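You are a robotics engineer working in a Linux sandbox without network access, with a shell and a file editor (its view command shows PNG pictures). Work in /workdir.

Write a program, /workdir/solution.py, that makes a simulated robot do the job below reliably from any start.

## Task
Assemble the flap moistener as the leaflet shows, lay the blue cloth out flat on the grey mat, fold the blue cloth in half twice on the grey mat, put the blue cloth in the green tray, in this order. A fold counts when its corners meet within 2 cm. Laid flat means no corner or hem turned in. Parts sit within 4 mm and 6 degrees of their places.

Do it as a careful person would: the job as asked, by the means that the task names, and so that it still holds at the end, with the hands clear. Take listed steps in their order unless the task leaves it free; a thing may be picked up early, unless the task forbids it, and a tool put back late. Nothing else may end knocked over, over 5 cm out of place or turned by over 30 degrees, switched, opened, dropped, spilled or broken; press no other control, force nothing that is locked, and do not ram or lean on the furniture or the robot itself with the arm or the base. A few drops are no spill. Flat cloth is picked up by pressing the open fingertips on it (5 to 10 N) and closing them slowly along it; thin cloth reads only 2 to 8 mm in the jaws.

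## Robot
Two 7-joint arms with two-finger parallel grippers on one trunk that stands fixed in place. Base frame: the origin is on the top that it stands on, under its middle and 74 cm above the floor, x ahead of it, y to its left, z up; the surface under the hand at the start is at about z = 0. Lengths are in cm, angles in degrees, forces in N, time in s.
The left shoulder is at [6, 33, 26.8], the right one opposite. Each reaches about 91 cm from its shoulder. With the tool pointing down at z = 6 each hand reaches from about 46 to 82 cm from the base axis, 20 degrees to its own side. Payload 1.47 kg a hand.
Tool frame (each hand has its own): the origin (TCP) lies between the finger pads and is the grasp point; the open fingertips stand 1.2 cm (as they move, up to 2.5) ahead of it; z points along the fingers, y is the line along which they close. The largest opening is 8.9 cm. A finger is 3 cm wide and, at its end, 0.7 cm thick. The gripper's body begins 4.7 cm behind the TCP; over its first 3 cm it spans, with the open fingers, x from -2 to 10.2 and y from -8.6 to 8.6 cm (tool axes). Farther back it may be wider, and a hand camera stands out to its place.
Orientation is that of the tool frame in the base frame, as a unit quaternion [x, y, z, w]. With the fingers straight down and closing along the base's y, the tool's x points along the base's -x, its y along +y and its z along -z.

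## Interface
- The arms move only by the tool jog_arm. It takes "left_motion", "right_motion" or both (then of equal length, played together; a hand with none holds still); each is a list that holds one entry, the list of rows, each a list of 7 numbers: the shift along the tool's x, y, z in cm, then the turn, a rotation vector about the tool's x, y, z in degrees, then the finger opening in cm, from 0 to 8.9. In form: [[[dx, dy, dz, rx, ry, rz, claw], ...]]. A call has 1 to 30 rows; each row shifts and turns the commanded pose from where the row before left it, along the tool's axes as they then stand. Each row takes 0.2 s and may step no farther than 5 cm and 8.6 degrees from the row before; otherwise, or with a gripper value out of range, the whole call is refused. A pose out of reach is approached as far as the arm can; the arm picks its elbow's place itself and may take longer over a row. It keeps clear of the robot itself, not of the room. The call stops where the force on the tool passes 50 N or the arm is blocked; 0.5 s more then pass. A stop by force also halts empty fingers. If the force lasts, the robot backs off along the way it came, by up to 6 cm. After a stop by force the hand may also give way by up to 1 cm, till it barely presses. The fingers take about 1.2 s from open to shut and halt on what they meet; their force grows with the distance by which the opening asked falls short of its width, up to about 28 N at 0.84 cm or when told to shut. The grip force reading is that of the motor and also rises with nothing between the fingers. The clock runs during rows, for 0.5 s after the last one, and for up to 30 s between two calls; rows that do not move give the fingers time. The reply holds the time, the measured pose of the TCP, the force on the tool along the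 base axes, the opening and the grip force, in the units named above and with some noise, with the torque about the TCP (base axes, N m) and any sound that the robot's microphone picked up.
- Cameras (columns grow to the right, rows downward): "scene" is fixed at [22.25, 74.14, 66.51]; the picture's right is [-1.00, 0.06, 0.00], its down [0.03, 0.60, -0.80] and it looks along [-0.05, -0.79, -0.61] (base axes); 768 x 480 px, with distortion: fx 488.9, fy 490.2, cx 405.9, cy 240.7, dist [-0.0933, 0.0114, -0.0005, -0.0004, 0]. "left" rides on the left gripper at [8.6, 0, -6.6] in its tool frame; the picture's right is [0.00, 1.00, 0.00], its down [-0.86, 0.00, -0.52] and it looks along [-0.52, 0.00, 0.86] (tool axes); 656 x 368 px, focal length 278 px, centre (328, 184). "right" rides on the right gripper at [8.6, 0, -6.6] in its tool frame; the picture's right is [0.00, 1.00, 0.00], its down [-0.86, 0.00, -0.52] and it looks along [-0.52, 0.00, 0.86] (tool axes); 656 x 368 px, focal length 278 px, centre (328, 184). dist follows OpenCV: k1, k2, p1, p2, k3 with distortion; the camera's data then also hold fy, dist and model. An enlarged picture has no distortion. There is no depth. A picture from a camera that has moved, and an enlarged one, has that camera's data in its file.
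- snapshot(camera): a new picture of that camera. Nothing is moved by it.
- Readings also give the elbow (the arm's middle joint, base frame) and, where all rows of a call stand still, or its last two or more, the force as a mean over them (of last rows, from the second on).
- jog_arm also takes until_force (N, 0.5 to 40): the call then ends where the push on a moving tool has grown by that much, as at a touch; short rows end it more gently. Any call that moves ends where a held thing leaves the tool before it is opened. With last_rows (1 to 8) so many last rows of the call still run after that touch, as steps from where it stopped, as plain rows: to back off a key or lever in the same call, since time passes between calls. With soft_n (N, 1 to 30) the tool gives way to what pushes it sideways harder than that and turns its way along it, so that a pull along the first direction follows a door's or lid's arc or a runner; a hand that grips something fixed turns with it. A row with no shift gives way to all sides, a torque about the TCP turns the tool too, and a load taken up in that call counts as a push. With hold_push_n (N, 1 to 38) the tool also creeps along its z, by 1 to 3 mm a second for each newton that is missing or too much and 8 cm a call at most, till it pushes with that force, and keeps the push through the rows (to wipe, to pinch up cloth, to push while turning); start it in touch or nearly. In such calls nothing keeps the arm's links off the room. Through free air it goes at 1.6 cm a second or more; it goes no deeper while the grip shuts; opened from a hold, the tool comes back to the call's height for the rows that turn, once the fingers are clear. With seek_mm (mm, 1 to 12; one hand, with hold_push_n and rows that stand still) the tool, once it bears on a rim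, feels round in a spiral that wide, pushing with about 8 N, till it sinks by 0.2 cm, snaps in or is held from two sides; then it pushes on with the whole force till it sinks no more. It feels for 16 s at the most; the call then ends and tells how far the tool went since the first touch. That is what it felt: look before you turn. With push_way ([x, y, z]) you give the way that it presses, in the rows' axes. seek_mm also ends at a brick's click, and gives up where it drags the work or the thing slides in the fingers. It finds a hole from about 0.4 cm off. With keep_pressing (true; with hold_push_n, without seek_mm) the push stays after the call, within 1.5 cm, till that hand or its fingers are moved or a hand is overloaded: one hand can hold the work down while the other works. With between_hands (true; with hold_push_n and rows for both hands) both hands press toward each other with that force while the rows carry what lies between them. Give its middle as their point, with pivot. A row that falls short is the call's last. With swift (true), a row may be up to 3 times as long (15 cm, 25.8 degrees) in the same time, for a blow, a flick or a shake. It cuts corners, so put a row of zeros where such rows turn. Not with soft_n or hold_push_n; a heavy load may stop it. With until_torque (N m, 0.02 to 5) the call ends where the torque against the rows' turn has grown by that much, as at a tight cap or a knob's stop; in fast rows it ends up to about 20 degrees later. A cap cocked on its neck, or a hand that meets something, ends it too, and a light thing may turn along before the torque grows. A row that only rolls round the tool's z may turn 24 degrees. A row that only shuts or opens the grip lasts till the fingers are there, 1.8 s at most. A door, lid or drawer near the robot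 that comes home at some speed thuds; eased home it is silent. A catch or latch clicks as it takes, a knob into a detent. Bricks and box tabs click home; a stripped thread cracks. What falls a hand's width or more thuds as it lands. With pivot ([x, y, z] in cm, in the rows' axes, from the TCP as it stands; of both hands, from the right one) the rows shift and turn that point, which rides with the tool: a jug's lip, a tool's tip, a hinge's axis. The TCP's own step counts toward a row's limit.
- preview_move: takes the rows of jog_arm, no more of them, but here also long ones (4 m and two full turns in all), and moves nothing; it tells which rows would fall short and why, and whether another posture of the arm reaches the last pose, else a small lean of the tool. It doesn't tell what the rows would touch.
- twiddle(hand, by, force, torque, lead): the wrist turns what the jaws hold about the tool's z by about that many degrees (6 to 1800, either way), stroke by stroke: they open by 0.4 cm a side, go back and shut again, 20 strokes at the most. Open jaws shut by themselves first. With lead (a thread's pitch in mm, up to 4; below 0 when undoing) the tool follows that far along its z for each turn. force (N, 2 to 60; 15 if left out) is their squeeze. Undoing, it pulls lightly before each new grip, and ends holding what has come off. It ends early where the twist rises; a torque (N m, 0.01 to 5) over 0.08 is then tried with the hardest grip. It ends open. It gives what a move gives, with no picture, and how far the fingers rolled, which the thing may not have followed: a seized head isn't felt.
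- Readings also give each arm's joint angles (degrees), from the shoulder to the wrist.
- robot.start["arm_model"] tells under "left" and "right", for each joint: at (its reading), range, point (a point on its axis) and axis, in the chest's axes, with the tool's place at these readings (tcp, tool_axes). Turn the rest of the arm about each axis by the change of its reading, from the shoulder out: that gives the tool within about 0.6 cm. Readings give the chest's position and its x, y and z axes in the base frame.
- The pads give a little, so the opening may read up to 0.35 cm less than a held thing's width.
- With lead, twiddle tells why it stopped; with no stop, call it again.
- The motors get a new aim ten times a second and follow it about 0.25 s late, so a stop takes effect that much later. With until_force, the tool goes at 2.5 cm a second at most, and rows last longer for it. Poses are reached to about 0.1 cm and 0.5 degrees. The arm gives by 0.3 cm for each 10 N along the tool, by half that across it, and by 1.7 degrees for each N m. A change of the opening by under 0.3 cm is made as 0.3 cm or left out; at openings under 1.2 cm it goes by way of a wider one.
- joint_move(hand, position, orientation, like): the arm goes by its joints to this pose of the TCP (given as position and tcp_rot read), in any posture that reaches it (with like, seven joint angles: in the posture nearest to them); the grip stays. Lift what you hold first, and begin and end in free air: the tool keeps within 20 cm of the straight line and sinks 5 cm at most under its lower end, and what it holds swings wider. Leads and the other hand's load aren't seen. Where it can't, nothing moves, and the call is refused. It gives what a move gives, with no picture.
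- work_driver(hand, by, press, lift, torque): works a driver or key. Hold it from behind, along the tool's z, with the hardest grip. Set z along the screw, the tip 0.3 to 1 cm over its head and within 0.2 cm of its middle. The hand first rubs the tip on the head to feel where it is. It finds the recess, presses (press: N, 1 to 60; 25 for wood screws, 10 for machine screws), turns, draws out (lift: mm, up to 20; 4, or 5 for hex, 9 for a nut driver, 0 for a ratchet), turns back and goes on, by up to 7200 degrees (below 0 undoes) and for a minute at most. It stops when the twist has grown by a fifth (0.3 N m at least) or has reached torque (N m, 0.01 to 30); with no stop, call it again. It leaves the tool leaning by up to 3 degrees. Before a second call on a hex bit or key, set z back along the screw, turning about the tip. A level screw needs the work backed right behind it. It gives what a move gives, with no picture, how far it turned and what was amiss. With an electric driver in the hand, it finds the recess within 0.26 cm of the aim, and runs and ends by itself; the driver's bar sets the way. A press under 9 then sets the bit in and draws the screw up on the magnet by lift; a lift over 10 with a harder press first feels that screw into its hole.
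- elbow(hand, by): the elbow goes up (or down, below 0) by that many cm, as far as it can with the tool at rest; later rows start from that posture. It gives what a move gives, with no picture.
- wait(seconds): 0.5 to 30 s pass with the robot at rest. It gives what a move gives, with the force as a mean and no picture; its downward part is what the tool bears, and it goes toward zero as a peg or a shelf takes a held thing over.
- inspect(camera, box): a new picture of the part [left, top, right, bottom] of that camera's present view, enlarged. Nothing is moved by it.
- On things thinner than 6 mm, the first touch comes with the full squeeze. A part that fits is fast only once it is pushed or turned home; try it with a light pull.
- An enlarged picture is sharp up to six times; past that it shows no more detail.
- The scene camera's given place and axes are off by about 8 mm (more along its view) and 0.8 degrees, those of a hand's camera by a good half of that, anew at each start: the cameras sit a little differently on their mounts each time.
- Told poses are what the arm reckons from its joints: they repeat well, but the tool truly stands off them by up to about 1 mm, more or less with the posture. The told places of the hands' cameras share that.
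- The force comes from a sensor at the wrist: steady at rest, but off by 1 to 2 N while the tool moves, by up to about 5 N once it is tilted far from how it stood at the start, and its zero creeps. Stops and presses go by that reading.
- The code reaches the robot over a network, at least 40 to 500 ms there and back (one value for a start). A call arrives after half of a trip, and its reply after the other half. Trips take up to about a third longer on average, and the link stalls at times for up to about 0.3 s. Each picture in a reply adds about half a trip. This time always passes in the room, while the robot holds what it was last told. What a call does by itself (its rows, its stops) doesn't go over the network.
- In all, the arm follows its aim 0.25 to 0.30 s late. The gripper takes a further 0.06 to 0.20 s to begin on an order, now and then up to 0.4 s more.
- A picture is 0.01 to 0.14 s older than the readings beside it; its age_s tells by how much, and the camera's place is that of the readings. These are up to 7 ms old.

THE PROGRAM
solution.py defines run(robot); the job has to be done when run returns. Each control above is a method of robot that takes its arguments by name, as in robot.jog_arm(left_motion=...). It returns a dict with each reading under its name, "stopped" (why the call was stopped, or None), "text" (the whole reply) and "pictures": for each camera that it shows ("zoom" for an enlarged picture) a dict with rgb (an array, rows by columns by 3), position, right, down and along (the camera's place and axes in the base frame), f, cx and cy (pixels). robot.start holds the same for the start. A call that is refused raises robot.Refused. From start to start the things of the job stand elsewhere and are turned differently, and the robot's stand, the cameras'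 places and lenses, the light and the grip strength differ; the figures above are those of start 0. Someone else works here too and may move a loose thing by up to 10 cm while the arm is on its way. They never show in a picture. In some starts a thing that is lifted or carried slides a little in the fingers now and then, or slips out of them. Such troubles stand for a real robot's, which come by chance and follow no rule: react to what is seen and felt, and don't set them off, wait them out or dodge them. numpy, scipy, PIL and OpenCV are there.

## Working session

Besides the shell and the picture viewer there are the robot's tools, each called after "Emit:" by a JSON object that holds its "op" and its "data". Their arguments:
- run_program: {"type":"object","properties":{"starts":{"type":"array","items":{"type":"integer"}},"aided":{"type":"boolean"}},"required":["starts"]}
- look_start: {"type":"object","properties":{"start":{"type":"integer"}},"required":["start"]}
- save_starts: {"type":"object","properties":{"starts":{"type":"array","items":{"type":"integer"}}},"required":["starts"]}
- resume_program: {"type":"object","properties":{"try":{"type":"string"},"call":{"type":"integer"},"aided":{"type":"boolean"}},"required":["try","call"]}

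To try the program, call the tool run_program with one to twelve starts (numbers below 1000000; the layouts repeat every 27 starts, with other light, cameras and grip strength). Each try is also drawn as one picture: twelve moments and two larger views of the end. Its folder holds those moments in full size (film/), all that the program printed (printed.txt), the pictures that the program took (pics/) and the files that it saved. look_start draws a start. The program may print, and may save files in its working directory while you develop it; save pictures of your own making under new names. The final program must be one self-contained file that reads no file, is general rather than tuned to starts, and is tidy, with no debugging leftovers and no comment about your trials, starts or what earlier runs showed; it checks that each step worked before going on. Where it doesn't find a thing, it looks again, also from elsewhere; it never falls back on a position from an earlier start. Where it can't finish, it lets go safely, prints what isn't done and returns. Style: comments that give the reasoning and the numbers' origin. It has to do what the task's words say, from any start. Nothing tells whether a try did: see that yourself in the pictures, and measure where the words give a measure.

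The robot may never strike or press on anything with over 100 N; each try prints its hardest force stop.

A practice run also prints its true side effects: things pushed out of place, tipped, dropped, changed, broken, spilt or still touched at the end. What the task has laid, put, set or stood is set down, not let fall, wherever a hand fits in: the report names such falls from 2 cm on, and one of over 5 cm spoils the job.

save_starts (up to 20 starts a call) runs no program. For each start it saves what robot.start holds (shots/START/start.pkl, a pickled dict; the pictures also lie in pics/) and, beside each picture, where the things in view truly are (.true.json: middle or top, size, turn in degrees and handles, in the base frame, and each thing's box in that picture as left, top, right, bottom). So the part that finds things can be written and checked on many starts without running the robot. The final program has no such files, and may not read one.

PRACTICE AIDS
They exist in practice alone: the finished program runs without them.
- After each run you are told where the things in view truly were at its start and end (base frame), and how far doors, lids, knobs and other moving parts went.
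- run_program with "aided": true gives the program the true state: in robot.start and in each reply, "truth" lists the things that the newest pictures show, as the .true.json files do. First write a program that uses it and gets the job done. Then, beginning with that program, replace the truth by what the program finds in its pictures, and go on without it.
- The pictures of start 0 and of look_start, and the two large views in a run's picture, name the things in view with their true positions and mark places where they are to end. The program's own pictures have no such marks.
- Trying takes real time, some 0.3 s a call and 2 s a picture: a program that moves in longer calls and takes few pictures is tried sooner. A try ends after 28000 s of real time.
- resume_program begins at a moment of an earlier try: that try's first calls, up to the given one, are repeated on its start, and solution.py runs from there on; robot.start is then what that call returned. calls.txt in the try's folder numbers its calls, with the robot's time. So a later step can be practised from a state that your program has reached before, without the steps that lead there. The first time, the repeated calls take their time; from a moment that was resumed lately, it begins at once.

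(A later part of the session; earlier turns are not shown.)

```bash
cd /workdir; cat src/d_camera.py src/e_room.py src/f_cloth_see.py
```

```text
# ---------------------------------------------------------------------------------------------
# Pictures
# ---------------------------------------------------------------------------------------------

class View:
    """A picture from a hand's camera.

    `mount` is the camera's error on its mount (a shift and a turn, in its own axes). All views
    of one camera share that array, so that calibrating it corrects them all.
    """

    def __init__(self, picture, arm, robot_spheres):
        self.rgb = np.asarray(picture["rgb"])
        self.hand, self.mount = arm.name, arm.mount
        self.told_p = np.array(picture["position"], float)
        told = np.array([picture["right"], picture["down"], picture["along"]], float).T
        self.told_r = Rotation.from_matrix(told).as_matrix()
        self.focal = float(picture["f"])
        self.middle = np.array([picture["cx"], picture["cy"]], float) - 0.5
        self.size = np.array(self.rgb.shape[1::-1])
        # Ratios of brightness and colour hold in any light, so all work is done on logarithms.
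        self.log = np.log(cv2.GaussianBlur(self.rgb.astype(np.float32), (0, 0), 0.6) + 12)
        self.free = np.ones(self.rgb.shape[:2], np.uint8)
        for piece in finger_outlines(arm.opening):
            self.hide(piece @ arm.r.T + arm.p)
        p, r = self.pose()
        for *centre, radius in robot_spheres:
            if (centre - p) @ r[:, 2] > radius + 4:
                self.hide(centre + (radius + 0.6) * BALL)

    def hide(self, points):
        """Mark the outline of these points as showing nothing of the top."""
        pixels = np.clip(self.project(points), -3000, 3000)
        cv2.fillConvexPoly(self.free, cv2.convexHull(np.int32(pixels)), 0)

    def pose(self, mount=None):
        mount = self.mount if mount is None else mount
        return self.told_p + self.told_r @ mount[:3], self.told_r @ from_rotvec(mount[3:])

    def project(self, points, mount=None):
        """Pixels of points in the base frame; far outside the picture for those behind it."""
        p, r = self.pose(mount)
        local = (np.asarray(points, float) - p) @ r
        return local[..., :2] / np.maximum(local[..., 2:], 1e-3) * self.focal + self.middle

    def rays(self, pixels):
        flat = (np.asarray(pixels, float) - self.middle) / self.focal
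        return np.concatenate([flat, np.ones_like(flat[..., :1])], axis=-1) @ self.pose()[1].T

    def on_level(self, pixels, z):
        """Where the rays through these pixels meet the level z."""
        p, rays = self.pose()[0], self.rays(pixels)
        return p + rays * ((z - p[2]) / np.minimum(rays[..., 2:], -1e-3))

    def sample(self, picture, pixels):
        pixels = np.clip(pixels, -9, 9000).astype(np.float32)
        return cv2.remap(picture, pixels[..., 0], pixels[..., 1], cv2.INTER_LINEAR)

    def shows(self, pixels):
        """Whether these pixels lie in the picture, with nothing of the robot before them."""
        u, v = np.moveaxis(np.clip(np.rint(pixels), -1, self.size).astype(int), -1, 0)
        inside = (u > 0) & (v > 0) & (u < self.size[0] - 1) & (v < self.size[1] - 1)
        return inside & (self.free[v * inside, u * inside] > 0)


BALL = np.array([unit(d) for d in itertools.product((-1, 0, 1), repeat=3) if any(d)])


class Chart:
    """A level grid over a square of the top, on which pictures are laid together."""

    def __init__(self, centre, half, step):
        marks = np.arange(-half, half + step / 2, step)
        self.xy = np.stack(np.meshgrid(centre[0] + marks, centre[1] + marks), axis=-1)
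        self.step = step

    def lay(self, view, picture, z):
        """A picture's values on the level z, NaN where the view does not show it."""
        pixels = view.project(np.dstack([self.xy, np.full(self.xy.shape[:2], z)]))
        values = view.sample(picture, pixels)
        values[~view.shows(pixels)] = np.nan
        return values

    def merge(self, views, cue, z):
        """The median over the views of cue(view): what stands off the level z drops out."""
        layers = np.sort([self.lay(view, cue(view), z) for view in views], axis=0)
        count = np.isfinite(layers).sum(axis=0, keepdims=True)
        low, high = (np.take_along_axis(layers, np.maximum(count - k, 0) // 2, 0) for k in (1, 0))
        return ((low + high) / 2)[0]

    def stamp(self, points, weights):
        """A kernel that sums a chart's values at these offsets with these weights."""
        cells = np.rint(np.asarray(points)[:, :2] / self.step).astype(int)
        reach = np.abs(cells).max()
        kernel = np.zeros((2 * reach + 1, 2 * reach + 1), np.float32)
        np.add.at(kernel, (cells[:, 1] + reach, cells[:, 0] + reach), weights)
        return kernel

    def peak(self, scores):
        index = np.unravel_index(np.argmax(scores), scores.shape)
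        return float(scores[index]), self.xy[index]


def gather(chart_values, kernel):
    return cv2.filter2D(np.nan_to_num(chart_values).astype(np.float32), -1, kernel,
                        borderType=cv2.BORDER_CONSTANT)


def rectangle(length, width, z, step, margin=0.0):
    """Points along the sides of a rectangle, and the outward normals there."""
    points, normals = [], []
    for normal, out, span in (((1, 0), length, width), ((0, 1), width, length)):
        along = np.arange(0, span / 2 - margin, step)
        for sign, s in itertools.product((1, -1), np.r_[-along[:0:-1], along]):
            n = sign * np.array([*normal, 0.0])
            points.append(n * out / 2 + np.cross(UP, n) * s + UP * z)
            normals.append(n)
    return np.array(points), np.array(normals)


def placed(points, pose):
    """Points of a thing's own frame in the base frame; a pose is (x, y, yaw)."""
    return points @ turn(UP, pose[2]).T + at(pose, 0)


def across_edges(view, points, tangents, reach):
    """(pixels, normals, offsets, slopes) of the colours across the edges through these points."""
    pixels = view.project(points)
    along = view.project(points + 0.05 * tangents) - pixels
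    normals = along[:, ::-1] * (-1, 1) / np.maximum(np.hypot(*along.T), 1e-9)[:, None]
    offsets = np.arange(-reach - 1, reach + 1.25, 0.5)
    colours = view.sample(view.log, pixels[:, None] + offsets[None, :, None] * normals[:, None])
    return pixels, normals, offsets[2:-2], colours[:, 4:] - colours[:, :-4]


def strongest(offsets, strength):
    """The offset of each row's peak, between the samples, and the peak's height."""
    rows, index = np.arange(len(strength)), np.argmax(strength[:, 1:-1], axis=1) + 1
    a, b, c = (strength[rows, index + k] for k in (-1, 0, 1))
    shift = np.clip((a - c) / np.minimum(2 * (a - 2 * b + c), -1e-6), -0.5, 0.5)
    return offsets[index] + 0.5 * shift, b


# ---------------------------------------------------------------------------------------------
# The room: mat, camera calibration, leaflet and wall
# ---------------------------------------------------------------------------------------------

MAT_SIZE = (46.0, 34.0)
WALL_FROM_MAT = 48.5         # the wall runs along the mat, this far from its middle
EDGE_FROM_MAT = 30.0         # and the top's front edge, on the other side
LEAFLET_SIZE = (42.0, 19.3, 26.5)
TRAY_SIDE = 21.4


def brightness(view):
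    return view.log.mean(axis=2)


def find_mat(views):
    """(x, y, yaw) of the dark rectangle on the light top, or None."""
    chart = Chart((22, 0), 60, 0.5)
    light = chart.merge(views, lambda v: brightness(v) - np.percentile(brightness(v), 75), 0)
    dark = np.clip(-light, 0.2, 0.6) - 0.4
    rim, normals = rectangle(*MAT_SIZE, 0, 0.5)
    points = np.vstack([rim - normals * 1.2, rim + normals * 1.2])
    weights = np.repeat([2.5, -2.5], len(rim)) / len(rim)
    score, xy, yaw = max(((*chart.peak(gather(dark, chart.stamp(placed(points, (0, 0, yaw)),
                                                                weights))), yaw)
                          for yaw in range(0, 180, 3)), key=lambda found: found[0])
    return np.array([*xy, yaw]) if score > 0.5 else None


def calibrate(views, mat):
    """Fit the mat's pose and both cameras' mounts to the mat's edges in all the views.

    Returns the mat's pose and, for each hand, how far its camera's mount is still in doubt (cm).
    """
    rim, normals = rectangle(*MAT_SIZE, 0.05, 0.7, margin=1.0)
    tangents = np.cross(UP, normals)
    mounts = {view.hand: view.mount for view in views}
    slot = {hand: slice(3 + 6 * k, 9 + 6 * k) for k, hand in enumerate(mounts)}
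    state = np.concatenate([mat, *mounts.values()])
    for reach in (14, 7, 3, 2):
        seen = []
        for view in views:
            pixels, across, offsets, slopes = across_edges(
                view, placed(rim, state), placed(tangents, (0, 0, state[2])), reach)
            # Seen from above, the normals in the picture point out of the mat: dark to light.
            shift, height = strongest(offsets, slopes.min(axis=2))
            good = view.shows(pixels) & (height > 0.2)
            seen.append((view, good, (pixels + shift[:, None] * across)[good], across[good]))

        def misses(state):
            points = placed(rim, state)
            edges = [((view.project(points[good], state[slot[view.hand]]) - found) * across).sum(1)
                     for view, good, found, across in seen]
            return np.concatenate(edges + [state[3:] * 0.5])

        fit = optimize.least_squares(misses, state, loss="cauchy", f_scale=reach / 5)
        state = fit.x
        for hand, mount in mounts.items():
            mount[:] = state[slot[hand]]
    spread = np.sqrt(np.diag(np.linalg.inv(fit.jac.T @ fit.jac)))
    return state[:3], {hand: float(spread[slot[hand]][:3].max()) for hand in mounts}


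def raised_points(views):
    """Points of printed things above the top, from features matched between the views."""
    sift, matcher = cv2.SIFT_create(), cv2.BFMatcher()
    features = [sift.detectAndCompute(cv2.cvtColor(v.rgb, cv2.COLOR_RGB2GRAY), v.free)
                for v in views]
    points = []
    for (a, (keys_a, marks_a)), (b, (keys_b, marks_b)) in itertools.combinations(
            zip(views, features), 2):
        eye_a, eye_b = a.pose()[0], b.pose()[0]
        if dist(eye_a, eye_b) < 6 or min(len(keys_a), len(keys_b)) < 2:
            continue
        for best, second in matcher.knnMatch(marks_a, marks_b, k=2):
            if best.distance < 0.75 * second.distance:
                ray_a = a.rays(keys_a[best.queryIdx].pt)
                ray_b = b.rays(keys_b[best.trainIdx].pt)
                s, t = np.linalg.lstsq(np.c_[ray_a, -ray_b], eye_b - eye_a, rcond=None)[0]
                if min(s, t) > 12 and dist(eye_a + s * ray_a, eye_b + t * ray_b) < 0.25:
                    points.append(eye_a + s * ray_a)
    points = np.reshape(points, (-1, 3))
    return points[(points[:, 2] > 2) & (points[:, 2] < LEAFLET_SIZE[2] + 1)]


def find_leaflet(views):
    """The leaflet as an obstacle, from the leaning plane on which its print lies; or None."""
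    points = raised_points(views)
    points, best = points[points[:, 2] > 5], (20, None, None)
    for yaw in range(360):
        foot = points[:, :2] @ way(yaw + 90) - points[:, 2] * np.tan(np.radians(Board.LEAN))
        near = np.abs(foot[:, None] - foot[None, ::4]) < 0.5
        on = near[:, np.argmax(near.sum(axis=0))] if near.size else []
        if np.sum(on) > best[0]:
            best = (np.sum(on), yaw, (points[on, :2] @ way(yaw), np.median(foot[on])))
    if best[1] is None:
        return None
    (along, foot), (length, depth, height) = best[2], LEAFLET_SIZE
    # Whatever was not seen of its length may lie at either end.
    first, last = np.percentile(along, [1, 99])
    length += max(length - (last - first), 0)
    centre = way(best[1]) * (first + last) / 2 + way(best[1] + 90) * (foot + depth / 2)
    return Board(centre, best[1], length, depth, height)


def hide_leaflet(view, leaflet):
    """Blank the leaflet in a view: its drawings have the colours of the things themselves."""
    corners = leaflet.corners()
    corners[1::4] += leaflet.axes[:, 1] * LEAFLET_SIZE[2] * np.tan(np.radians(Board.LEAN))
    corners[3::4] = corners[1::4]
    eye, axes = view.pose()
    edges = np.vstack([np.linspace(a, b, 20) for a, b in itertools.combinations(corners, 2)])
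    ahead = edges[(edges - eye) @ axes[:, 2] > 5]
    if len(ahead) > 2:
        view.hide(ahead)


def patch(views, cue, level, z, least_area, kind=Box):
    """The box round the largest patch of the top where a cue passes a level, or None."""
    chart = Chart((28, 0), 72, 0.5)
    mask = np.nan_to_num(chart.merge(views, cue, z)) > level
    labels, count = ndimage.label(ndimage.binary_opening(mask, iterations=2))
    sizes = np.bincount(labels.ravel())[1:] * chart.step ** 2
    if count == 0 or sizes.max() < least_area:
        return None
    xy, size, yaw = cv2.minAreaRect(np.float32(chart.xy[labels == np.argmax(sizes) + 1]))
    return kind(xy, yaw, size[0] + 1, size[1] + 1, 2 * z)


def tint(view, red, green, blue):
    """A mix of the colours' logarithms, less that of the light top, whose tint is the light's."""
    mix = view.log @ np.float32([red, green, blue])
    light = brightness(view)
    plain = (light > np.percentile(light, 50)) & (np.ptp(view.log, axis=2) < 0.25)
    return mix - (np.median(mix[plain]) if plain.any() else 0.0)


def yellowness(view):
    return np.minimum(tint(view, 0, 1, -1), 1.2 - 2 * tint(view, 1, -1, 0))


def greenness(view):
    return np.minimum(tint(view, -1, 1, 0), tint(view, 0, 1, -1))


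def find_tray(rig, views):
    """Note the tray as these views show it, or else as new ones do, and return it."""
    for _ in range(4):
        tray = patch(views, greenness, 0.12, 1.1, 120, Tray) if views else None
        if tray is not None:
            rig.obstacles["tray"] = tray
            if np.abs(2 * tray.half[:2] - TRAY_SIDE - 1).max() < 2:
                return tray
        if "tray" not in rig.obstacles:
            break
        views = views + [rig.look_down(rig.obstacles["tray"].corners()[::2], 46,
                                       not_from=views[-1].pose()[0] if views else None)]
    raise Trouble("the tray is not to be seen")


def survey_pose(arm, pitch, spin):
    """A pose high over the top and in front of the mast, where nothing can stand."""
    r = hand_down(-15, pitch) @ turn(UP, -spin)
    p = np.array([30.0, 16.0, 66.0]) + 24.7 * r[:, 2]
    mirror = np.diag([1, -arm.mirror, 1])
    return mirror @ p, mirror @ r @ mirror, FULL_OPEN


def survey(rig):
    """Look all round, calibrate the cameras and note the room. Returns the mat and the views."""
    arms, views = list(rig.arms.values()), []
    rig.move_both([{arm: (at(arm.p, max(arm.p[2], 37)), arm.r, FULL_OPEN) for arm in arms}], 4.5)
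    homes = {arm: arm.posture(*survey_pose(arm, 12, 0)[:2]) for arm in arms}
    for arm in sorted(arms, key=lambda a: -gap(rig.bulk(a, homes[a]), rig.bulk(rig.other(a)))):
        rig.repose(arm, homes[arm])
    for turns in (((12, 0), (12, 80), (30, 60), (42, 0), (30, -60), (12, -80)),
                  ((0, -40), (25, -100), (25, 0), (0, 40), (25, 110))):
        for pitch, spin in turns:
            rig.move_both([{arm: survey_pose(arm, pitch, spin) for arm in arms}], 4.5)
            views += [rig.look(arm) for arm in arms]
        mat = find_mat(views)
        if mat is not None:
            mat, doubt = calibrate(views, mat)
            leaflet = find_leaflet(views)
            if leaflet is not None and max(doubt.values()) < 0.25:
                break
    else:
        raise Trouble("the mat or the leaflet is not to be seen")
    back = way(mat[2] + 90) * np.sign(way(mat[2] + 90) @ leaflet.axes[:2, 1])
    rig.obstacles.update(leaflet=leaflet, wall=Wall(mat[:2] + back * WALL_FROM_MAT, back))
    for view in views:
        hide_leaflet(view, leaflet)
    shirts = patch(views, yellowness, 0.5, 3.5, 80)
    if shirts is not None:
        rig.obstacles["shirts"] = shirts
    return mat, views


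# ---------------------------------------------------------------------------------------------
# Seeing the cloth
# ---------------------------------------------------------------------------------------------

CLOTH_SIDE = 28.4        # the cloth is square; measured on it lying flat
OUTLINE_STEP = 0.2       # spacing of the points of an outline
CLOTH_BLUE = 0.8         # navy() reads about 1.4 on the cloth and under 0.3 on the mat and the top


def resample(loop, step):
    loop = np.vstack([loop, loop[:1]])
    along = np.r_[0, np.cumsum(np.linalg.norm(np.diff(loop, axis=0), axis=1))]
    marks = np.arange(0, along[-1] - step / 2, step)
    return np.c_[np.interp(marks, along, loop[:, 0]), np.interp(marks, along, loop[:, 1])]


def area_of(loop):
    x, y = np.asarray(loop).T
    return float(x @ np.roll(y, -1) - y @ np.roll(x, -1)) / 2


def left_of(v):
    return np.stack([-v[..., 1], v[..., 0]], axis=-1)


def line_through(points):
    """(point, unit direction) of the line along these points, from the first toward the last."""
    vx, vy, x, y = cv2.fitLine(np.float32(points), cv2.DIST_L1, 0, 0.001, 0.001).ravel()
    along = np.array([vx, vy], float)
    return np.array([x, y], float), along * np.sign(along @ (points[-1] - points[0]))


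def meeting(first, second):
    """Where two lines (point, direction) cross."""
    s = np.linalg.lstsq(np.c_[first[1], -second[1]], second[0] - first[0], rcond=None)[0]
    return first[0] + s[0] * first[1]


def bulge(points):
    """How far a run of points strays from the straight line between its ends."""
    return float(np.abs((points - points[0]) @ left_of(unit(points[-1] - points[0]))).max())


def depth_in(loop, xy):
    """How far a point lies inside a loop (below 0: outside)."""
    return cv2.pointPolygonTest(np.float32(loop), (float(xy[0]), float(xy[1])), True)


class Corner:
    """A corner of an outline; `legs` are the lengths of straight outline ahead and behind.

    Where its tip is curled, `xy` is where its sides would meet and `cut` is how much is missing.
    """

    def __init__(self, loop, index):
        runs = [loop[(index + sense * np.arange(len(loop) // 2)) % len(loop)] for sense in (1, -1)]
        lines, self.xy = [line_through(run[3:17]) for run in runs], loop[index]
        for first, last, near in ((3, 17, 0.6), (22, 50, 4.5)):
            sides = [line_through(run[first:last]) for run in runs]
            if (max(bulge(run[first:last]) for run in runs) < 0.35
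                    and dist(meeting(*sides), loop[index]) < near
                    and (first < 10 or (abs(sides[0][1] @ sides[1][1]) < 0.35
                                        and depth_in(loop, meeting(*sides)) < 0.3))):
                lines, self.xy = sides, meeting(*sides)
        self.index, self.ways = index, [line[1] for line in lines]
        self.cut = max(-depth_in(loop, self.xy), 0.0)
        self.inward = unit(self.ways[0] + self.ways[1])
        self.angle = float(np.degrees(np.arccos(np.clip(self.ways[0] @ self.ways[1], -1, 1))))
        self.legs = [OUTLINE_STEP * next((n for n in range(5, len(run), 3) if bulge(run[:n]) > 0.6),
                                         len(run)) for run in runs]

    def oddness(self):
        """0 for a right angle, as one of the cloth's own corners makes; 1 when 40 degrees off."""
        return max(abs(self.angle - 90) - 8, 0) / 32


class Outline:
    """The cloth's outline on the top, anticlockwise."""

    def __init__(self, loop):
        self.loop = resample(loop if area_of(loop) > 0 else loop[::-1], OUTLINE_STEP)
        self.area, self.centre = area_of(self.loop), self.loop.mean(axis=0)
        ahead, behind = (np.roll(self.loop, k, axis=0) - self.loop for k in (-10, 10))
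        angles = np.degrees(np.arctan2((left_of(ahead) * behind).sum(1), (ahead * behind).sum(1)))
        angles %= 360
        sharpest = ndimage.minimum_filter1d(angles, 17, mode="wrap")
        self.corners = []
        for index in np.flatnonzero((angles == sharpest) & (angles < 145)):
            corner = Corner(self.loop, index)
            if all(dist(corner.xy, other.xy) > 1 for other in self.corners):
                self.corners.append(corner)

    def run(self, first, last):
        """The points from one index on to another."""
        count = len(self.loop)
        return self.loop[(first + np.arange((last - first) % count + 1)) % count]

    def depth(self, xy):
        return depth_in(self.loop, xy)

    def hems(self):
        """(doubt, corner, corner) for each stretch of the outline that may be a whole hem."""
        found = []
        for first, last in itertools.permutations(self.corners, 2):
            run = np.vstack([first.xy, self.run(first.index, last.index)[22:-22], last.xy])
            length = np.linalg.norm(np.diff(run, axis=0), axis=1).sum()
            if len(run) > 2 and 19 < dist(first.xy, last.xy) < CLOTH_SIDE + 2 and length < CLOTH_SIDE + 6:
                found.append((max(abs(length - CLOTH_SIDE) - 0.6, 0) / 4 + bulge(run) / 6
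                              + (first.oddness() + last.oddness()) / 2
                              + (first.cut + last.cut) / 10, first, last))
        return sorted(found, key=lambda hem: hem[0])

    def ends(self):
        """The two points that lie farthest apart, as corners."""
        spans = np.linalg.norm(self.loop[:, None] - self.loop[None], axis=2)
        return [Corner(self.loop, index) for index in np.unravel_index(spans.argmax(), spans.shape)]

    def quad(self):
        """The four corners in which the lines along its four sides meet, anticlockwise."""
        box = cv2.boxPoints(cv2.minAreaRect(np.float32(self.loop)))
        box = box if area_of(box) > 0 else box[::-1]
        ends = [int(np.argmin(np.linalg.norm(self.loop - corner, axis=1))) for corner in box]
        runs = [self.run(a, b) for a, b in zip(ends, np.roll(ends, -1))]
        if min(map(len, runs)) < 20:
            return np.array(box, float)
        lines = [line_through(run[len(run) // 10:-len(run) // 10]) for run in runs]
        return np.array([meeting(lines[k - 1], lines[k]) for k in range(4)])


def sides_of(quad):
    return np.linalg.norm(np.roll(quad, -1, axis=0) - quad, axis=1)


def trace_cloth(views, centre, reach, level):
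    """(outline, whether all of it shows) of the largest blue patch round a point, or (None, False).

    Each place is taken from the first of the views that shows it.
    """
    chart = Chart(centre, reach, reach / 300)
    blue = chart.lay(views[0], navy(views[0]), level)
    for view in views[1:]:
        blue = np.where(np.isnan(blue), chart.lay(view, navy(view), level), blue)
    mask = cv2.morphologyEx(np.uint8(np.nan_to_num(blue) > CLOTH_BLUE), cv2.MORPH_OPEN,
                            np.ones((3, 3), np.uint8))
    contours = cv2.findContours(mask, cv2.RETR_EXTERNAL, cv2.CHAIN_APPROX_NONE)[0]
    contour = max(contours, key=cv2.contourArea, default=None)
    if contour is None or cv2.contourArea(contour) * chart.step ** 2 < 60:
        return None, False
    columns, rows = contour[:, 0].T
    unseen = ndimage.binary_dilation(np.isnan(blue), iterations=3, border_value=1)
    loop = ndimage.gaussian_filter1d(chart.xy[rows, columns], 1.5, axis=0, mode="wrap")
    return Outline(loop), not unseen[rows, columns].any()
```

```bash
cd /workdir; cat src/h_parts.py; echo ------; cat dev/devlib.py dev/clothlog.py dev/which.py dev/tail.py dev/go.sh dev/build.sh
```

```text
# ---------------------------------------------------------------------------------------------
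# The moistener's parts, and seeing them
# ---------------------------------------------------------------------------------------------
# All measures were taken from enlarged pictures. A part's own frame has its origin under the
# middle and x along the length. Edges are rows (point, tangent); solids are rows of planes.

EDGE_STEP = 0.25


def block(x, y, z):
    """A box between these bounds, as planes (outward normal, offset)."""
    bounds = np.sort([x, y, z], axis=1)
    return np.c_[np.r_[-np.eye(3), np.eye(3)], np.r_[-bounds[:, 0], bounds[:, 1]]]


def circle(axis, centre, radius):
    """Points and tangents round the x axis (0) or the z axis (2)."""
    angles = np.linspace(0, 2 * np.pi, int(2 * np.pi * radius / EDGE_STEP), endpoint=False)
    out = np.roll(np.c_[0 * angles, np.cos(angles), np.sin(angles)], axis, axis=1)
    return np.c_[np.add(centre, radius * out), np.cross(np.eye(3)[axis], out)]


def drum(axis, centre, radius, length):
    """A cylinder as planes."""
    rim = circle(axis, (0, 0, 0), 1.0)[:, :3]
    normals = np.r_[rim, np.eye(3)[[axis]], -np.eye(3)[[axis]]]
    return np.c_[normals, normals @ centre + np.r_[np.full(len(rim), radius), [length / 2] * 2]]


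def stroke(a, b):
    """Points and tangents from a to b."""
    count = max(int(dist(a, b) / EDGE_STEP), 1)
    shares = (np.arange(count)[:, None] + 0.5) / count
    return np.c_[a + shares * np.subtract(b, a), np.tile(unit(np.subtract(b, a)), (count, 1))]


def mirrored(*strokes):
    """These strokes (a, b) in all four quarters of a part."""
    return np.vstack([stroke(np.multiply(a, signs), np.multiply(b, signs)) for a, b in strokes
                      for signs in itertools.product((1, -1), (1, -1), (1,))])


def border(x, y, z, notch=0.0):
    """The edges of a level rectangle with these half sides, less a notch in either end."""
    return mirrored(((0, y, z), (x - 0.1, y, z)), ((x, notch, z), (x, y - 0.1, z)))


def frame_of(outer, inner, z):
    """The four bars of a frame with these outer and inner half sides, as solids."""
    return [block(*xy, z) for s in (-1, 1) for xy in (
        ((-outer[0], outer[0]), (s * inner[1], s * outer[1])),
        ((s * inner[0], s * outer[0]), (-outer[1], outer[1])))]


def hidden(solids, points, eye):
    """Which of these points lie behind one of the solids, as seen from the eye."""
    behind = np.zeros(len(points), bool)
    for planes in solids:
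        outside = points @ planes[:, :3].T - planes[:, 3] + 0.04
        slope = (eye - points) @ planes[:, :3].T
        crossing = -outside / np.where(np.abs(slope) < 1e-9, 1e-9, slope)
        enter = np.where(slope < 0, crossing, 0).max(axis=1).clip(0)
        behind |= enter < np.where(slope >= 0, crossing, 1).min(axis=1)
    return behind


def redness(view):
    return np.minimum(tint(view, 1, -1, 0), 0.6 - tint(view, 0, 1, -1)) / 0.35


def navy(view):
    return tint(view, -1, 0, 1) / 0.4


def orange(view):
    return np.minimum(tint(view, 1, -1, 0) / 0.3, tint(view, 0, 1, -1) / 0.45)


def neutral(view):
    return 1.5 - np.maximum(np.abs(tint(view, 1, -1, 0)), np.abs(tint(view, 0, 1, -1))) / 0.16


def pale(view):
    light = brightness(view)
    return np.minimum(neutral(view), (light - np.percentile(light, 70)) / 0.35 + 1.4)


class Part:
    """What a part looks like, how it is handled, and where it is (origin `p`, axes `r`).

    The jaws take it across `width`, with the fingertips `grip` over its origin. In its place
    its origin stands `seat` over that of the part that bears it, and it passes that part's top
    at `entry`. The fingers may have to leave it up to `short` over its place.
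    """

    rest = 0.0           # the height of its origin where it lies ready
    round = False
    short = 0.0
    spare = 1.6          # how much wider than the part the jaws open
    pitches = (0, 12, -12, 24, -24)

    def __init__(self):
        self.p, self.r = None, np.eye(3)

    @property
    def yaw(self):
        return heading(self.r[:2, 0])

    def put(self, xy, yaw, z=None):
        self.p, self.r = at(xy, self.rest if z is None else z), turn(UP, yaw)

    def box(self):
        return Box(self.p, self.yaw, *self.size[:2], self.p[2] + self.size[2])

    def middle(self):
        return self.p + self.r[:, 2] * self.size[2] / 2

    def corners(self, margin=0.0):
        signs = np.array(list(itertools.product((-1, 1), repeat=3)))
        return self.middle() + signs * (np.divide(self.size, 2) + margin) @ self.r.T

    def hull(self):
        """Points whose outline in a picture covers the part."""
        return self.edges[:, :3] * (1.03, 1.04, 1) @ self.r.T + self.p

    def contour(self, eye):
        """The edges that may show from this point of its own frame."""
        return self.edges

    def hides(self, points, eye):
        return hidden(self.solids, (points - self.p) @ self.r, (eye - self.p) @ self.r)


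class Foot(Part):
    name, size, colour = "foot", (11.2, 8.0, 1.6), staticmethod(redness)
    solids = [block((-5.53, 5.53), (-3.93, 3.93), (0.05, 1.0)),
              *frame_of((5.0, 3.6), (4.5, 3.1), (1, 1.6)),
              *frame_of((5.0, 3.6), (4.28, 2.88), (1, 1.38))]
    edges = np.vstack([border(5.55, 3.95, 0.05), border(5.55, 3.95, 0.95), border(5.0, 3.6, 1.6),
                       border(5.0, 3.6, 1.0), border(4.5, 3.1, 1.6), border(4.28, 2.88, 1.38),
                       border(4.28, 2.88, 1.0)])
    outline = border(5.5, 3.9, 0.9)
    face = np.vstack([border(4.8, 3.3, 1.6), border(3, 2, 1)])


class Well(Part):
    name, size, colour = "well", (8.4, 5.6, 5.2), staticmethod(navy)
    width, grip, seat, entry = 5.6, 2.0, 1.0, 1.6
    solids = [block((-4.2, 4.2), (-2.8, 2.8), (0, 0.45)),
              *frame_of((4.2, 2.8), (3.6, 2.3), (0, 5.2))]
    edges = np.vstack([border(4.2, 2.8, 5.2, 0.75), border(3.6, 2.3, 5.2, 0.75),
                       border(4.2, 2.8, 0), mirrored(((4.2, 2.8, 0.2), (4.2, 2.8, 5.0)),
                                                     ((4.2, 0.45, 3.9), (4.2, 0.45, 4.9)))])
    outline = border(4.2, 2.8, 5.2)
    face = border(3.8, 2.45, 5.2, 0.8)


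class Wick(Part):
    name, size, colour, round = "wick", (4.0, 4.0, 1.7), staticmethod(orange), True
    # The fingers fit into the well only lengthwise, nearly upright and with 0.2 cm to spare.
    width, grip, seat, entry, pitches = 4.0, 0.8, 0.45, 5.2, (0, 6, -6)
    solids = [drum(2, (0, 0, 0.85), 1.98, 1.7)]
    edges = np.vstack([circle(2, (0, 0, 0.02), 1.98), circle(2, (0, 0, 1.68), 1.98)])
    outline = circle(2, (0, 0, 1.7), 2.0)
    face = np.vstack([circle(2, (0, 0, 1.7), 1.5), circle(2, (0, 0, 1.7), 0.7)])


class Roller(Part):
    name, size, colour = "roller", (8.8, 3.8, 3.8), staticmethod(pale)
    rest = 0.3           # on its chock
    # The fingertips meet the well's rim when the stubs have just entered the notches.
    width, grip, seat, entry, short = 3.8, 1.4, 2.35, 5.2, 1.55
    pitches = (0, 10, -10)
    solids = [drum(0, (0, 0, 1.9), 1.9, 7.0), drum(0, (0, 0, 1.9), 0.4, 8.8)]
    edges = np.vstack([circle(0, (s * x, 0, 1.9), radius) for s in (-1, 1)
                       for x, radius in ((3.47, 1.87), (4.37, 0.38))])
    outline = border(3.6, 2.0, 2.0)
    face = np.vstack([border(3.0, 1.3, 2.0), border(2.5, 0.5, 2.0)])

    def contour(self, eye):
        """Its ends, and the lines where the sight grazes the drum and the stubs."""
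        toward, lines = (eye - UP * 1.9) * (0, 1, 1), [self.edges]
        for radius, first, last in ((1.9, -3.3, 3.3), (0.4, 3.6, 4.3), (0.4, -4.3, -3.6)):
            graze = np.degrees(np.arccos(radius / np.linalg.norm(toward)))
            for angle in (graze, -graze):
                _, y, z = turn((1, 0, 0), angle) @ unit(toward) * radius + UP * 1.9
                lines.append(stroke((first, y, z), (last, y, z)))
        return np.vstack(lines)


class Collar(Part):
    name, size, colour = "collar", (9.8, 6.3, 1.1), staticmethod(neutral)
    # It is held by its thin plate; the fingertips below that meet the well's rim first.
    width, grip, seat, entry, short = 5.7, 0.3, 4.4, 6.15, 0.55
    pitches = (0, 8, -8)
    solids = [*frame_of((4.9, 2.85), (3.75, 1.85), (0.8, 1.1)),
              *(block((s * 4.6, s * 4.9), (-2.85, 2.85), (0, 0.8)) for s in (-1, 1)),
              *(block((s * 3.05, s * 4.6), (t * 2.9, t * 3.15), (0.1, 1.05))
                for s in (-1, 1) for t in (-1, 1))]
    edges = np.vstack([border(4.9, 2.85, 1.1), border(3.75, 1.85, 1.1), border(3.75, 1.85, 0.8),
                       mirrored(((0, 2.85, 0.8), (3.0, 2.85, 0.8)), ((4.9, 0, 0), (4.9, 2.8, 0)),
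                                ((3.1, 3.15, 1.05), (4.6, 3.15, 1.05)),
                                ((3.1, 3.15, 0.1), (4.6, 3.15, 0.1)))])
    outline = np.vstack([border(4.9, 2.9, 1.0), border(3.7, 1.8, 1.0)])
    face = border(4.3, 2.35, 1.1)


def grain(picture, faint):
    """The edges' directions as (cos, sin) of twice the normal's angle, 1 long where distinct."""
    gx, gy = (cv2.Sobel(picture, cv2.CV_32F, *order, scale=1 / 8) for order in ((1, 0), (0, 1)))
    both = np.dstack([(gx * gx - gy * gy).sum(axis=2), 2 * (gx * gy).sum(axis=2)])
    return both / (np.linalg.norm(both, axis=2, keepdims=True) + 3 * faint ** 2)


def doubled(tangents):
    """What grain() gives on edges that run along these level or picture directions."""
    x, y = tangents[..., 0], tangents[..., 1]
    return np.stack([y * y - x * x, -2 * x * y], axis=-1) / (x * x + y * y + 1e-12)[..., None]


def search(views, part, centre, reach, taken=()):
    """Likely places of a part within reach of a point, best first: (score, xy, yaw).

    The score joins the part's colour with its outline, of which the weaker pair of sides counts.
    """
    chart, z = Chart(centre, reach + 7, 0.3), part.rest + part.outline[0, 2]
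    layers = np.array([grain(chart.lay(view, view.log, z), 0.04) for view in views])
    edges = np.nansum(layers, axis=0) / np.maximum(np.isfinite(layers).sum(axis=0), 1)
    edges = cv2.GaussianBlur(np.float32(edges), (0, 0), 0.7)
    colour = np.clip(chart.merge(views, part.colour, z), 0, 1)
    lengthwise = np.abs(part.outline[:, 3]) > 0.7
    groups = [part.outline[(lengthwise == side) & (np.sign(part.outline[:, int(side)]) == sign)]
              for side in (False, True) for sign in (-1, 1)]
    best, yaws = np.zeros(chart.xy.shape[:2]), np.zeros(chart.xy.shape[:2])
    for yaw in range(0, 180, 180 if part.round else 6):
        r, sides = turn(UP, yaw), []
        for group in groups:
            weights = doubled(group[:, 3:] @ r.T) / len(group)
            sides.append(sum(gather(edges[..., k], chart.stamp(group[:, :3] @ r.T, weights[:, k]))
                             for k in (0, 1)))
        inside = gather(colour, chart.stamp(part.face[:, :3] @ r.T, 1 / len(part.face)))
        score = np.prod(np.clip(sides, 0.02, 1), axis=0) ** 0.25 * inside ** 2
        yaws[score > best] = yaw
        best = np.maximum(best, score)
    best[np.linalg.norm(chart.xy - centre[:2], axis=2) > reach] = 0
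    for other in taken:
        best[np.linalg.norm(chart.xy - other.p[:2], axis=2) < 3] = 0
    places = []
    for _ in range(4):
        score, xy = chart.peak(best)
        places.append((score, xy, yaws.flat[np.argmax(best)]))
        best[np.linalg.norm(chart.xy - xy, axis=2) < 3] = 0
    return places


class Fit:
    """Fits a part's pose to its edges in one view.

    The pose is changed by shifts along and turns about `axes`; `spreads` tell how far each of
    these six is likely to be off. `screens` are other parts that may hide some of it; `least`
    is the share of its edges that should show all the same.
    """

    def __init__(self, view, part, spreads, axes=np.eye(3), screens=(), least=0.5):
        self.view, self.part, self.axes, self.screens = view, part, axes, screens
        eye = (view.pose()[0] - part.p) @ part.r
        self.least = least * np.sum(~hidden(part.solids, part.contour(eye)[:, :3], eye))
        self.spreads, self.middle, self.r = np.array(spreads), part.middle(), part.r
        self.scale = view.focal / dist(self.middle, view.pose()[0])      # pixels to a centimetre
        self.field = view.free[..., None] * grain(
            cv2.GaussianBlur(view.log, (0, 0), 0.03 * self.scale), 0.4 / self.scale)

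    def posed(self, change):
        r = from_rotvec(self.axes @ change[3:]) @ self.r
        return self.middle + self.axes @ change[:3] - r[:, 2] * self.part.size[2] / 2, r

    def edges(self, change):
        """The points and tangents, in its own frame, of the edges that the part shows."""
        (p, r), eye = self.posed(change), self.view.pose()[0]
        edges = self.part.contour((eye - p) @ r)
        shown = ~hidden(self.part.solids, edges[:, :3], (eye - p) @ r)
        for screen in self.screens:
            shown &= ~screen.hides(edges[:, :3] @ r.T + p, eye)
        return edges[shown, :3], edges[shown, 3:]

    def scan(self, change, spans, step, count):
        """The best few distinct changes on a grid of +-spans round this one."""
        view, soft = self.view, cv2.GaussianBlur(self.field, (0, 0), step * self.scale / 2)
        # A turn of 14 degrees moves the part's ends by about 1 cm.
        steps = np.repeat([step, step * 14], 3)
        marks = [np.arange(-(span // s), span // s + 1) * s for span, s in zip(spans, steps)]
        shifts, changes, scores = np.array(list(itertools.product(*marks[:3]))), [], []
        for swing in itertools.product(*marks[3:]):
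            turned = change + np.r_[0, 0, 0, swing]
            (p, r), (points, tangents) = self.posed(turned), self.edges(turned)
            changes.append(turned + np.pad(shifts, ((0, 0), (0, 3))))
            if len(points) == 0:
                scores.append(np.zeros(len(shifts)))
                continue
            points = points @ r.T + p
            along = view.project(points + 0.05 * tangents @ r.T) - view.project(points)
            values = view.sample(soft, view.project(points + (shifts @ self.axes.T)[:, None]))
            scores.append((values * doubled(along)).sum(axis=(1, 2)) / max(len(points), self.least))
        changes, scores, best = np.vstack(changes), np.concatenate(scores), []
        while len(best) < count and scores.max() > -1:
            best.append(changes[np.argmax(scores)])
            scores[np.abs((changes - best[-1]) / steps).max(axis=1) < 2.5] = -1
        return best

    def refine(self, change):
        """(share of the edges found, change) after drawing the edges onto those in the view."""
        view, share = self.view, 0.0
        for reach in (0.12, 0.08, 0.06):
            (p, r), (points, tangents) = self.posed(change), self.edges(change)
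            if len(points) < 10:
                return 0.0, change
            pixels, across, offsets, slopes = across_edges(
                view, points @ r.T + p, tangents @ r.T, max(round(reach * self.scale), 2))
            shift, height = strongest(offsets, np.linalg.norm(slopes, axis=2))
            found, shown = pixels + shift[:, None] * across, view.shows(pixels)
            weight = np.clip(height / 0.15, 0, 1) * shown

            def misses(change):
                p, r = self.posed(change)
                off = ((view.project(points @ r.T + p) - found) * across).sum(axis=1)
                return np.r_[weight * off / self.scale / 0.025, change / self.spreads]

            fit = optimize.least_squares(misses, change, loss=lambda z: soft_loss(z, len(points)))
            change, near = fit.x, np.abs(fit.fun[:len(points)]) < 1.6 * weight
            share = np.sum(near & (weight > 0.4)) / max(shown.sum(), self.least)
        return float(share), change

    def adopt(self, spans):
        """Search within +-spans and give the part the pose found; False if it is not there.

        A true fit finds 0.7 to 1 of the edges, a false one seldom more than 0.4.
        """
        close = np.sign(spans) * np.repeat([0.25, 3], 3)
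        self.share, change = max((self.refine(self.scan(rough, close, 0.07, 1)[0])
                                  for rough in self.scan(np.zeros(6), spans, 0.2, 3)),
                                 key=lambda fitted: fitted[0])
        if self.share > 0.56:
            self.part.p, self.part.r = self.posed(change)
        return self.share > 0.56


def soft_loss(squares, count):
    """Cauchy's loss and its derivatives for the first `count` misses, squares for the rest."""
    soft = np.arange(len(squares)) < count
    slope = np.where(soft, 1 / (1 + squares), 1.0)
    return np.array([np.where(soft, np.log1p(squares), squares), slope, -slope ** 2 * soft])
------
# ---- DEV ONLY ----
import builtins, pickle, time
_log = open('log.txt', 'w')
np.set_printoptions(precision=2, suppress=True, linewidth=200)
def log(*a): builtins.print(*a, file=_log, flush=True)
class Spy:
    def __init__(s, robot):
        s._r = robot; s.start = robot.start; s.Refused = robot.Refused; s.T = {}; s.n = 0; s.calls = open('spy.txt', 'w'); s.t0 = time.time(); s.note(robot.start); s.pics = []
        s.keep('start', robot.start); SPY.append(s)
    def note(s, r):
        for x in r.get('truth', []): s.T.setdefault(x['name'], {}).update(x)
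        if 'left_position' in r: s.last = r
    def keep(s, tag, r):
        for c, p in r.get('pictures', {}).items():
            q = {k: v for k, v in p.items() if k != 'rgb'}; q['png'] = cv2.imencode('.png', p['rgb'][..., ::-1])[1]
            s.pics.append(dict(n=s.n, tag=tag, cam=c, pic=q, truth=r.get('truth'), read={k: v for k, v in s.last.items() if k.startswith(('left_', 'right_', 'time'))}))
            pickle.dump(s.pics[-1], open('pics.pkl', 'ab'))
    def __getattr__(s, name):
        f = getattr(s._r, name)
        def call(**k):
            s.n += 1
            try: r = f(**k)
            except s._r.Refused as e:
                builtins.print(s.n, name, 'REFUSED', e, file=s.calls, flush=True); raise
            s.note(r); s.keep(k.get('camera', name), r)
            hs = [h for h in HANDS if h + '_motion' in k or k.get('hand') == h]
            o = {a: b for a, b in k.items() if not a.endswith('_motion') and a not in ('position', 'orientation', 'like', 'hand')}
            msg = [x[:170] for x in r['text'].split('\n') if 'left_position' in r and not x.startswith(('left_', 'right_', 'chest', 'time_s')) and 'joints allow' not in x]
            builtins.print(s.n, '%.0f' % (time.time() - s.t0), r.get('time_s', ''), name, o, *['%s%d p%s f%s o%s q%s' % (h[0].upper(), len(k[h + '_motion'][0]) if h + '_motion' in k else 0, r[h + '_position'], r[h + '_wrist_force'], r[h + '_opening'], [int(x) for x in r[h + '_joint angles']]) for h in hs if h + '_position' in r], *msg, file=s.calls, flush=True)
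            return r
        return call
def truth_obstacles(rig, T):
    for n, x in T.items():
        if 'centre' in x and 'size' in x and 'cloth' not in n:
            sz = x['size'] if n != 'white roller' else [3.8, 8.8, 4.2]
            rig.obstacles[n] = Box(x['centre'][:2], x['yaw'], sz[0], sz[1], x['foot_top_z'][1])
    if 'grey mat' in T and 'moistener leaflet' in T:
        m = np.array(T['grey mat']['top'][:2]); n = way(T['grey mat']['yaw'] + 90)
        if n @ (np.array(T['moistener leaflet']['centre'][:2]) - m) < 0: n = -n
        rig.obstacles['wall'] = Wall(m + 48.5 * n, n)
def cam_pose(eye, side, lean=0.0):
    r = hand_down(side, CAMERA_LEAN - lean)
    return np.asarray(eye, float) - r @ CAMERA_AT, r
def guarded(f):
    def run(robot):
        try: f(robot)
        except Exception as e:
            import traceback; log(traceback.format_exc()[-1200:]); builtins.print('EXC', repr(e)[:100])
    return run

def _wrap(cls, name, show):
    f = getattr(cls, name)
    def g(self, *a, **k):
        t0 = time.process_time(); r = f(self, *a, **k); m = show(self, a, r)
        if m is not None: log(SPY[0].n, name, m, '(%.0fs)' % (time.process_time() - t0) if time.process_time() - t0 > 3 else '')
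        return r
    setattr(cls, name, g)
SPY = []
FITS = open('fits.pkl', 'wb')
def _fit(s, a, r):
    p = s.part; pts = s.edges(np.zeros(6))[0] @ p.r.T + p.p; u = s.view.project(pts)
    pickle.dump(dict(n=SPY[0].n, name=p.name, share=s.share, u=u, shown=s.view.shows(u)), FITS); FITS.flush()
    return '%s %.2f %s yaw %.1f tilt %.1f moved %s' % (p.name, s.share, p.p, p.yaw, np.degrees(np.arccos(min(p.r[2, 2], 1))), (p.middle() - s.middle) @ s.axes)
_wrap(Fit, 'adopt', _fit)
_wrap(Assembly, 'take', lambda s, a, r: '%s %s pitch %s open %s' % (a[0].name, r[0].name, r[1], r[0].opening))
_wrap(Assembly, 'insert', lambda s, a, r: '%s %s' % (a[1].name, r))
_wrap(Assembly, 'in_place', lambda s, a, r: '%s %s %s' % (a[0].name, r, (a[0].p - s.seat_of(a[0])) @ s.bearer(a[0]).r))
_wrap(Assembly, 'slide', lambda s, a, r: '%s %s' % (a, r))
_wrap(Assembly, 'make_room', lambda s, a, r: '')
_wrap(Assembly, 'hunt', lambda s, a, r: a[0].name)
def print(*a): log(SPY[0].n if SPY else '', 'PRINT', *a); builtins.print(*[str(x).replace('; the commanded pose is now the measured one', '').replace('; looking again', '') for x in a])
def tc(tag):
    s = SPY[0]; t = s.T.get('blue cloth')
    if t: log(s.n, tag, 'truth', t['own_corners'], t['lies_open'], t['top_z'])
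def _look(s, a, r):
    tc('look'); q = r.quad()
    pickle.dump(dict(n=SPY[0].n, loop=r.loop, corners=[(c.xy, c.angle) for c in r.corners], truth=SPY[0].T.get('blue cloth')), OUTS); OUTS.flush()
    return 'area %.2f long %.0f sides %s cut %s over %.1f hems %s' % (r.area / CLOTH_SIDE ** 2, dist(*[c.xy for c in r.ends()]), sides_of(q), np.array([-r.depth(c) for c in q]), s.overhang(q), [round(h[0], 2) for h in r.hems()[:3]])
OUTS = open('outs.pkl', 'wb')
_wrap(ClothHands, 'look', _look)
_wrap(ClothHands, 'pinched', lambda s, a, r: '%s +%.1f %s o %.2f f %s' % (a[0].name, a[1], a[0].tips(), a[0].opening, a[0].force))
_wrap(ClothHands, 'still_there', lambda s, a, r: None if min(x[1] for x in s.agreement) > 0.85 else '%s %s' % (r, np.array(s.agreement).ravel()))
_wrap(Spreader, 'stretch', lambda s, a, r: '%.1f %s %s' % (r, s.arms[0].force, s.arms[1].force))
_wrap(Spreader, 'spread', lambda s, a, r: '%s %s' % (a[3], r))
_wrap(Spreader, 'trail', lambda s, a, r: '')
_lay = Spreader.laying
_rel = ClothHands.release
def _release(s, *a):
    log(SPY[0].n, 'release', *['%s %s %d %.2f' % (x.name[0], x.tips(), side_of(x.r), x.opening) for x in a[0]]); _rel(s, *a)
ClothHands.release = _release
def cloth_job(robot):
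    robot = Spy(robot); rig = Rig(robot)
    mat, views = survey(rig)
    pickle.dump({h: rig.arms[h].mount for h in HANDS}, open('mounts.pkl', 'wb'))
    tray = find_tray(rig, views)
    job = Assembly(rig, mat, views)
    b = patch(views, navy, 0.9, 3.3, 70)
    pickle.dump((mat, rig.obstacles.keys().__repr__()), open('mat.pkl', 'wb'))
    pickle.dump({n: (type(o).__name__, o.__dict__) for n, o in rig.obstacles.items()}, open('room.pkl', 'wb'))
    return rig, Folder(rig, mat, b.centre), tray
KEYS = {(39.01, -3.42, 29.02): 0, (37.02, 12.82, 35.31): 1, (36.34, 14.65, 35.22): 2, (38.47, -7.21, 35.34): 3, (44.28, 13.66, 29.13): 4, (37.06, 12.71, 33.71): 5, (38.71, 51.1, 32.05): 6, (38.88, 4.24, 30.57): 7, (45.57, -8.11, 27.4): 8, (38.99, -3.53, 27.53): 9, (38.68, 6.12, 31.48): 10, (45.19, 10.37, 27.34): 11, (48.57, -8.87, 25.11): 12, (38.79, 5.19, 29.45): 13, (36.94, 13.01, 35.1): 14, (42.87, 17.21, 28.23): 15, (45.88, 5.94, 24.86): 16, (46.27, -0.14, 25.44): 17, (46.28, -0.65, 27.43): 18, (56.7, 6.63, 26.03): 19, (43.13, 16.77, 27.16): 20, (38.62, 6.47, 29.14): 21, (38.87, -4.76, 27.69): 22, (37.93, 9.89, 29.03): 23, (37.72, 10.51, 31.34): 24, (38.49, -7.35, 31.79): 25, (38.64, 6.28, 33.72): 26, (38.92, -4.0, 28.96): 27, (38.77, 5.32, 30.91): 28}
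def which(robot): return min(KEYS.items(), key=lambda k: dist(k[0], robot.start["left_position"]))[1]
run = guarded(run)
#!/bin/bash
# go.sh exp.py 'overrides'
cd /workdir; echo -e "$2" > /tmp/over.py; dev/build.sh dev/clothlog.py dev/state.py dev/fl.py dev/$1 /tmp/over.py dev/tail.py
#!/bin/bash
cd /workdir; cat src/[a-y]_*.py dev/devlib.py "$@" > solution.py; python3 -m py_compile solution.py; date
```

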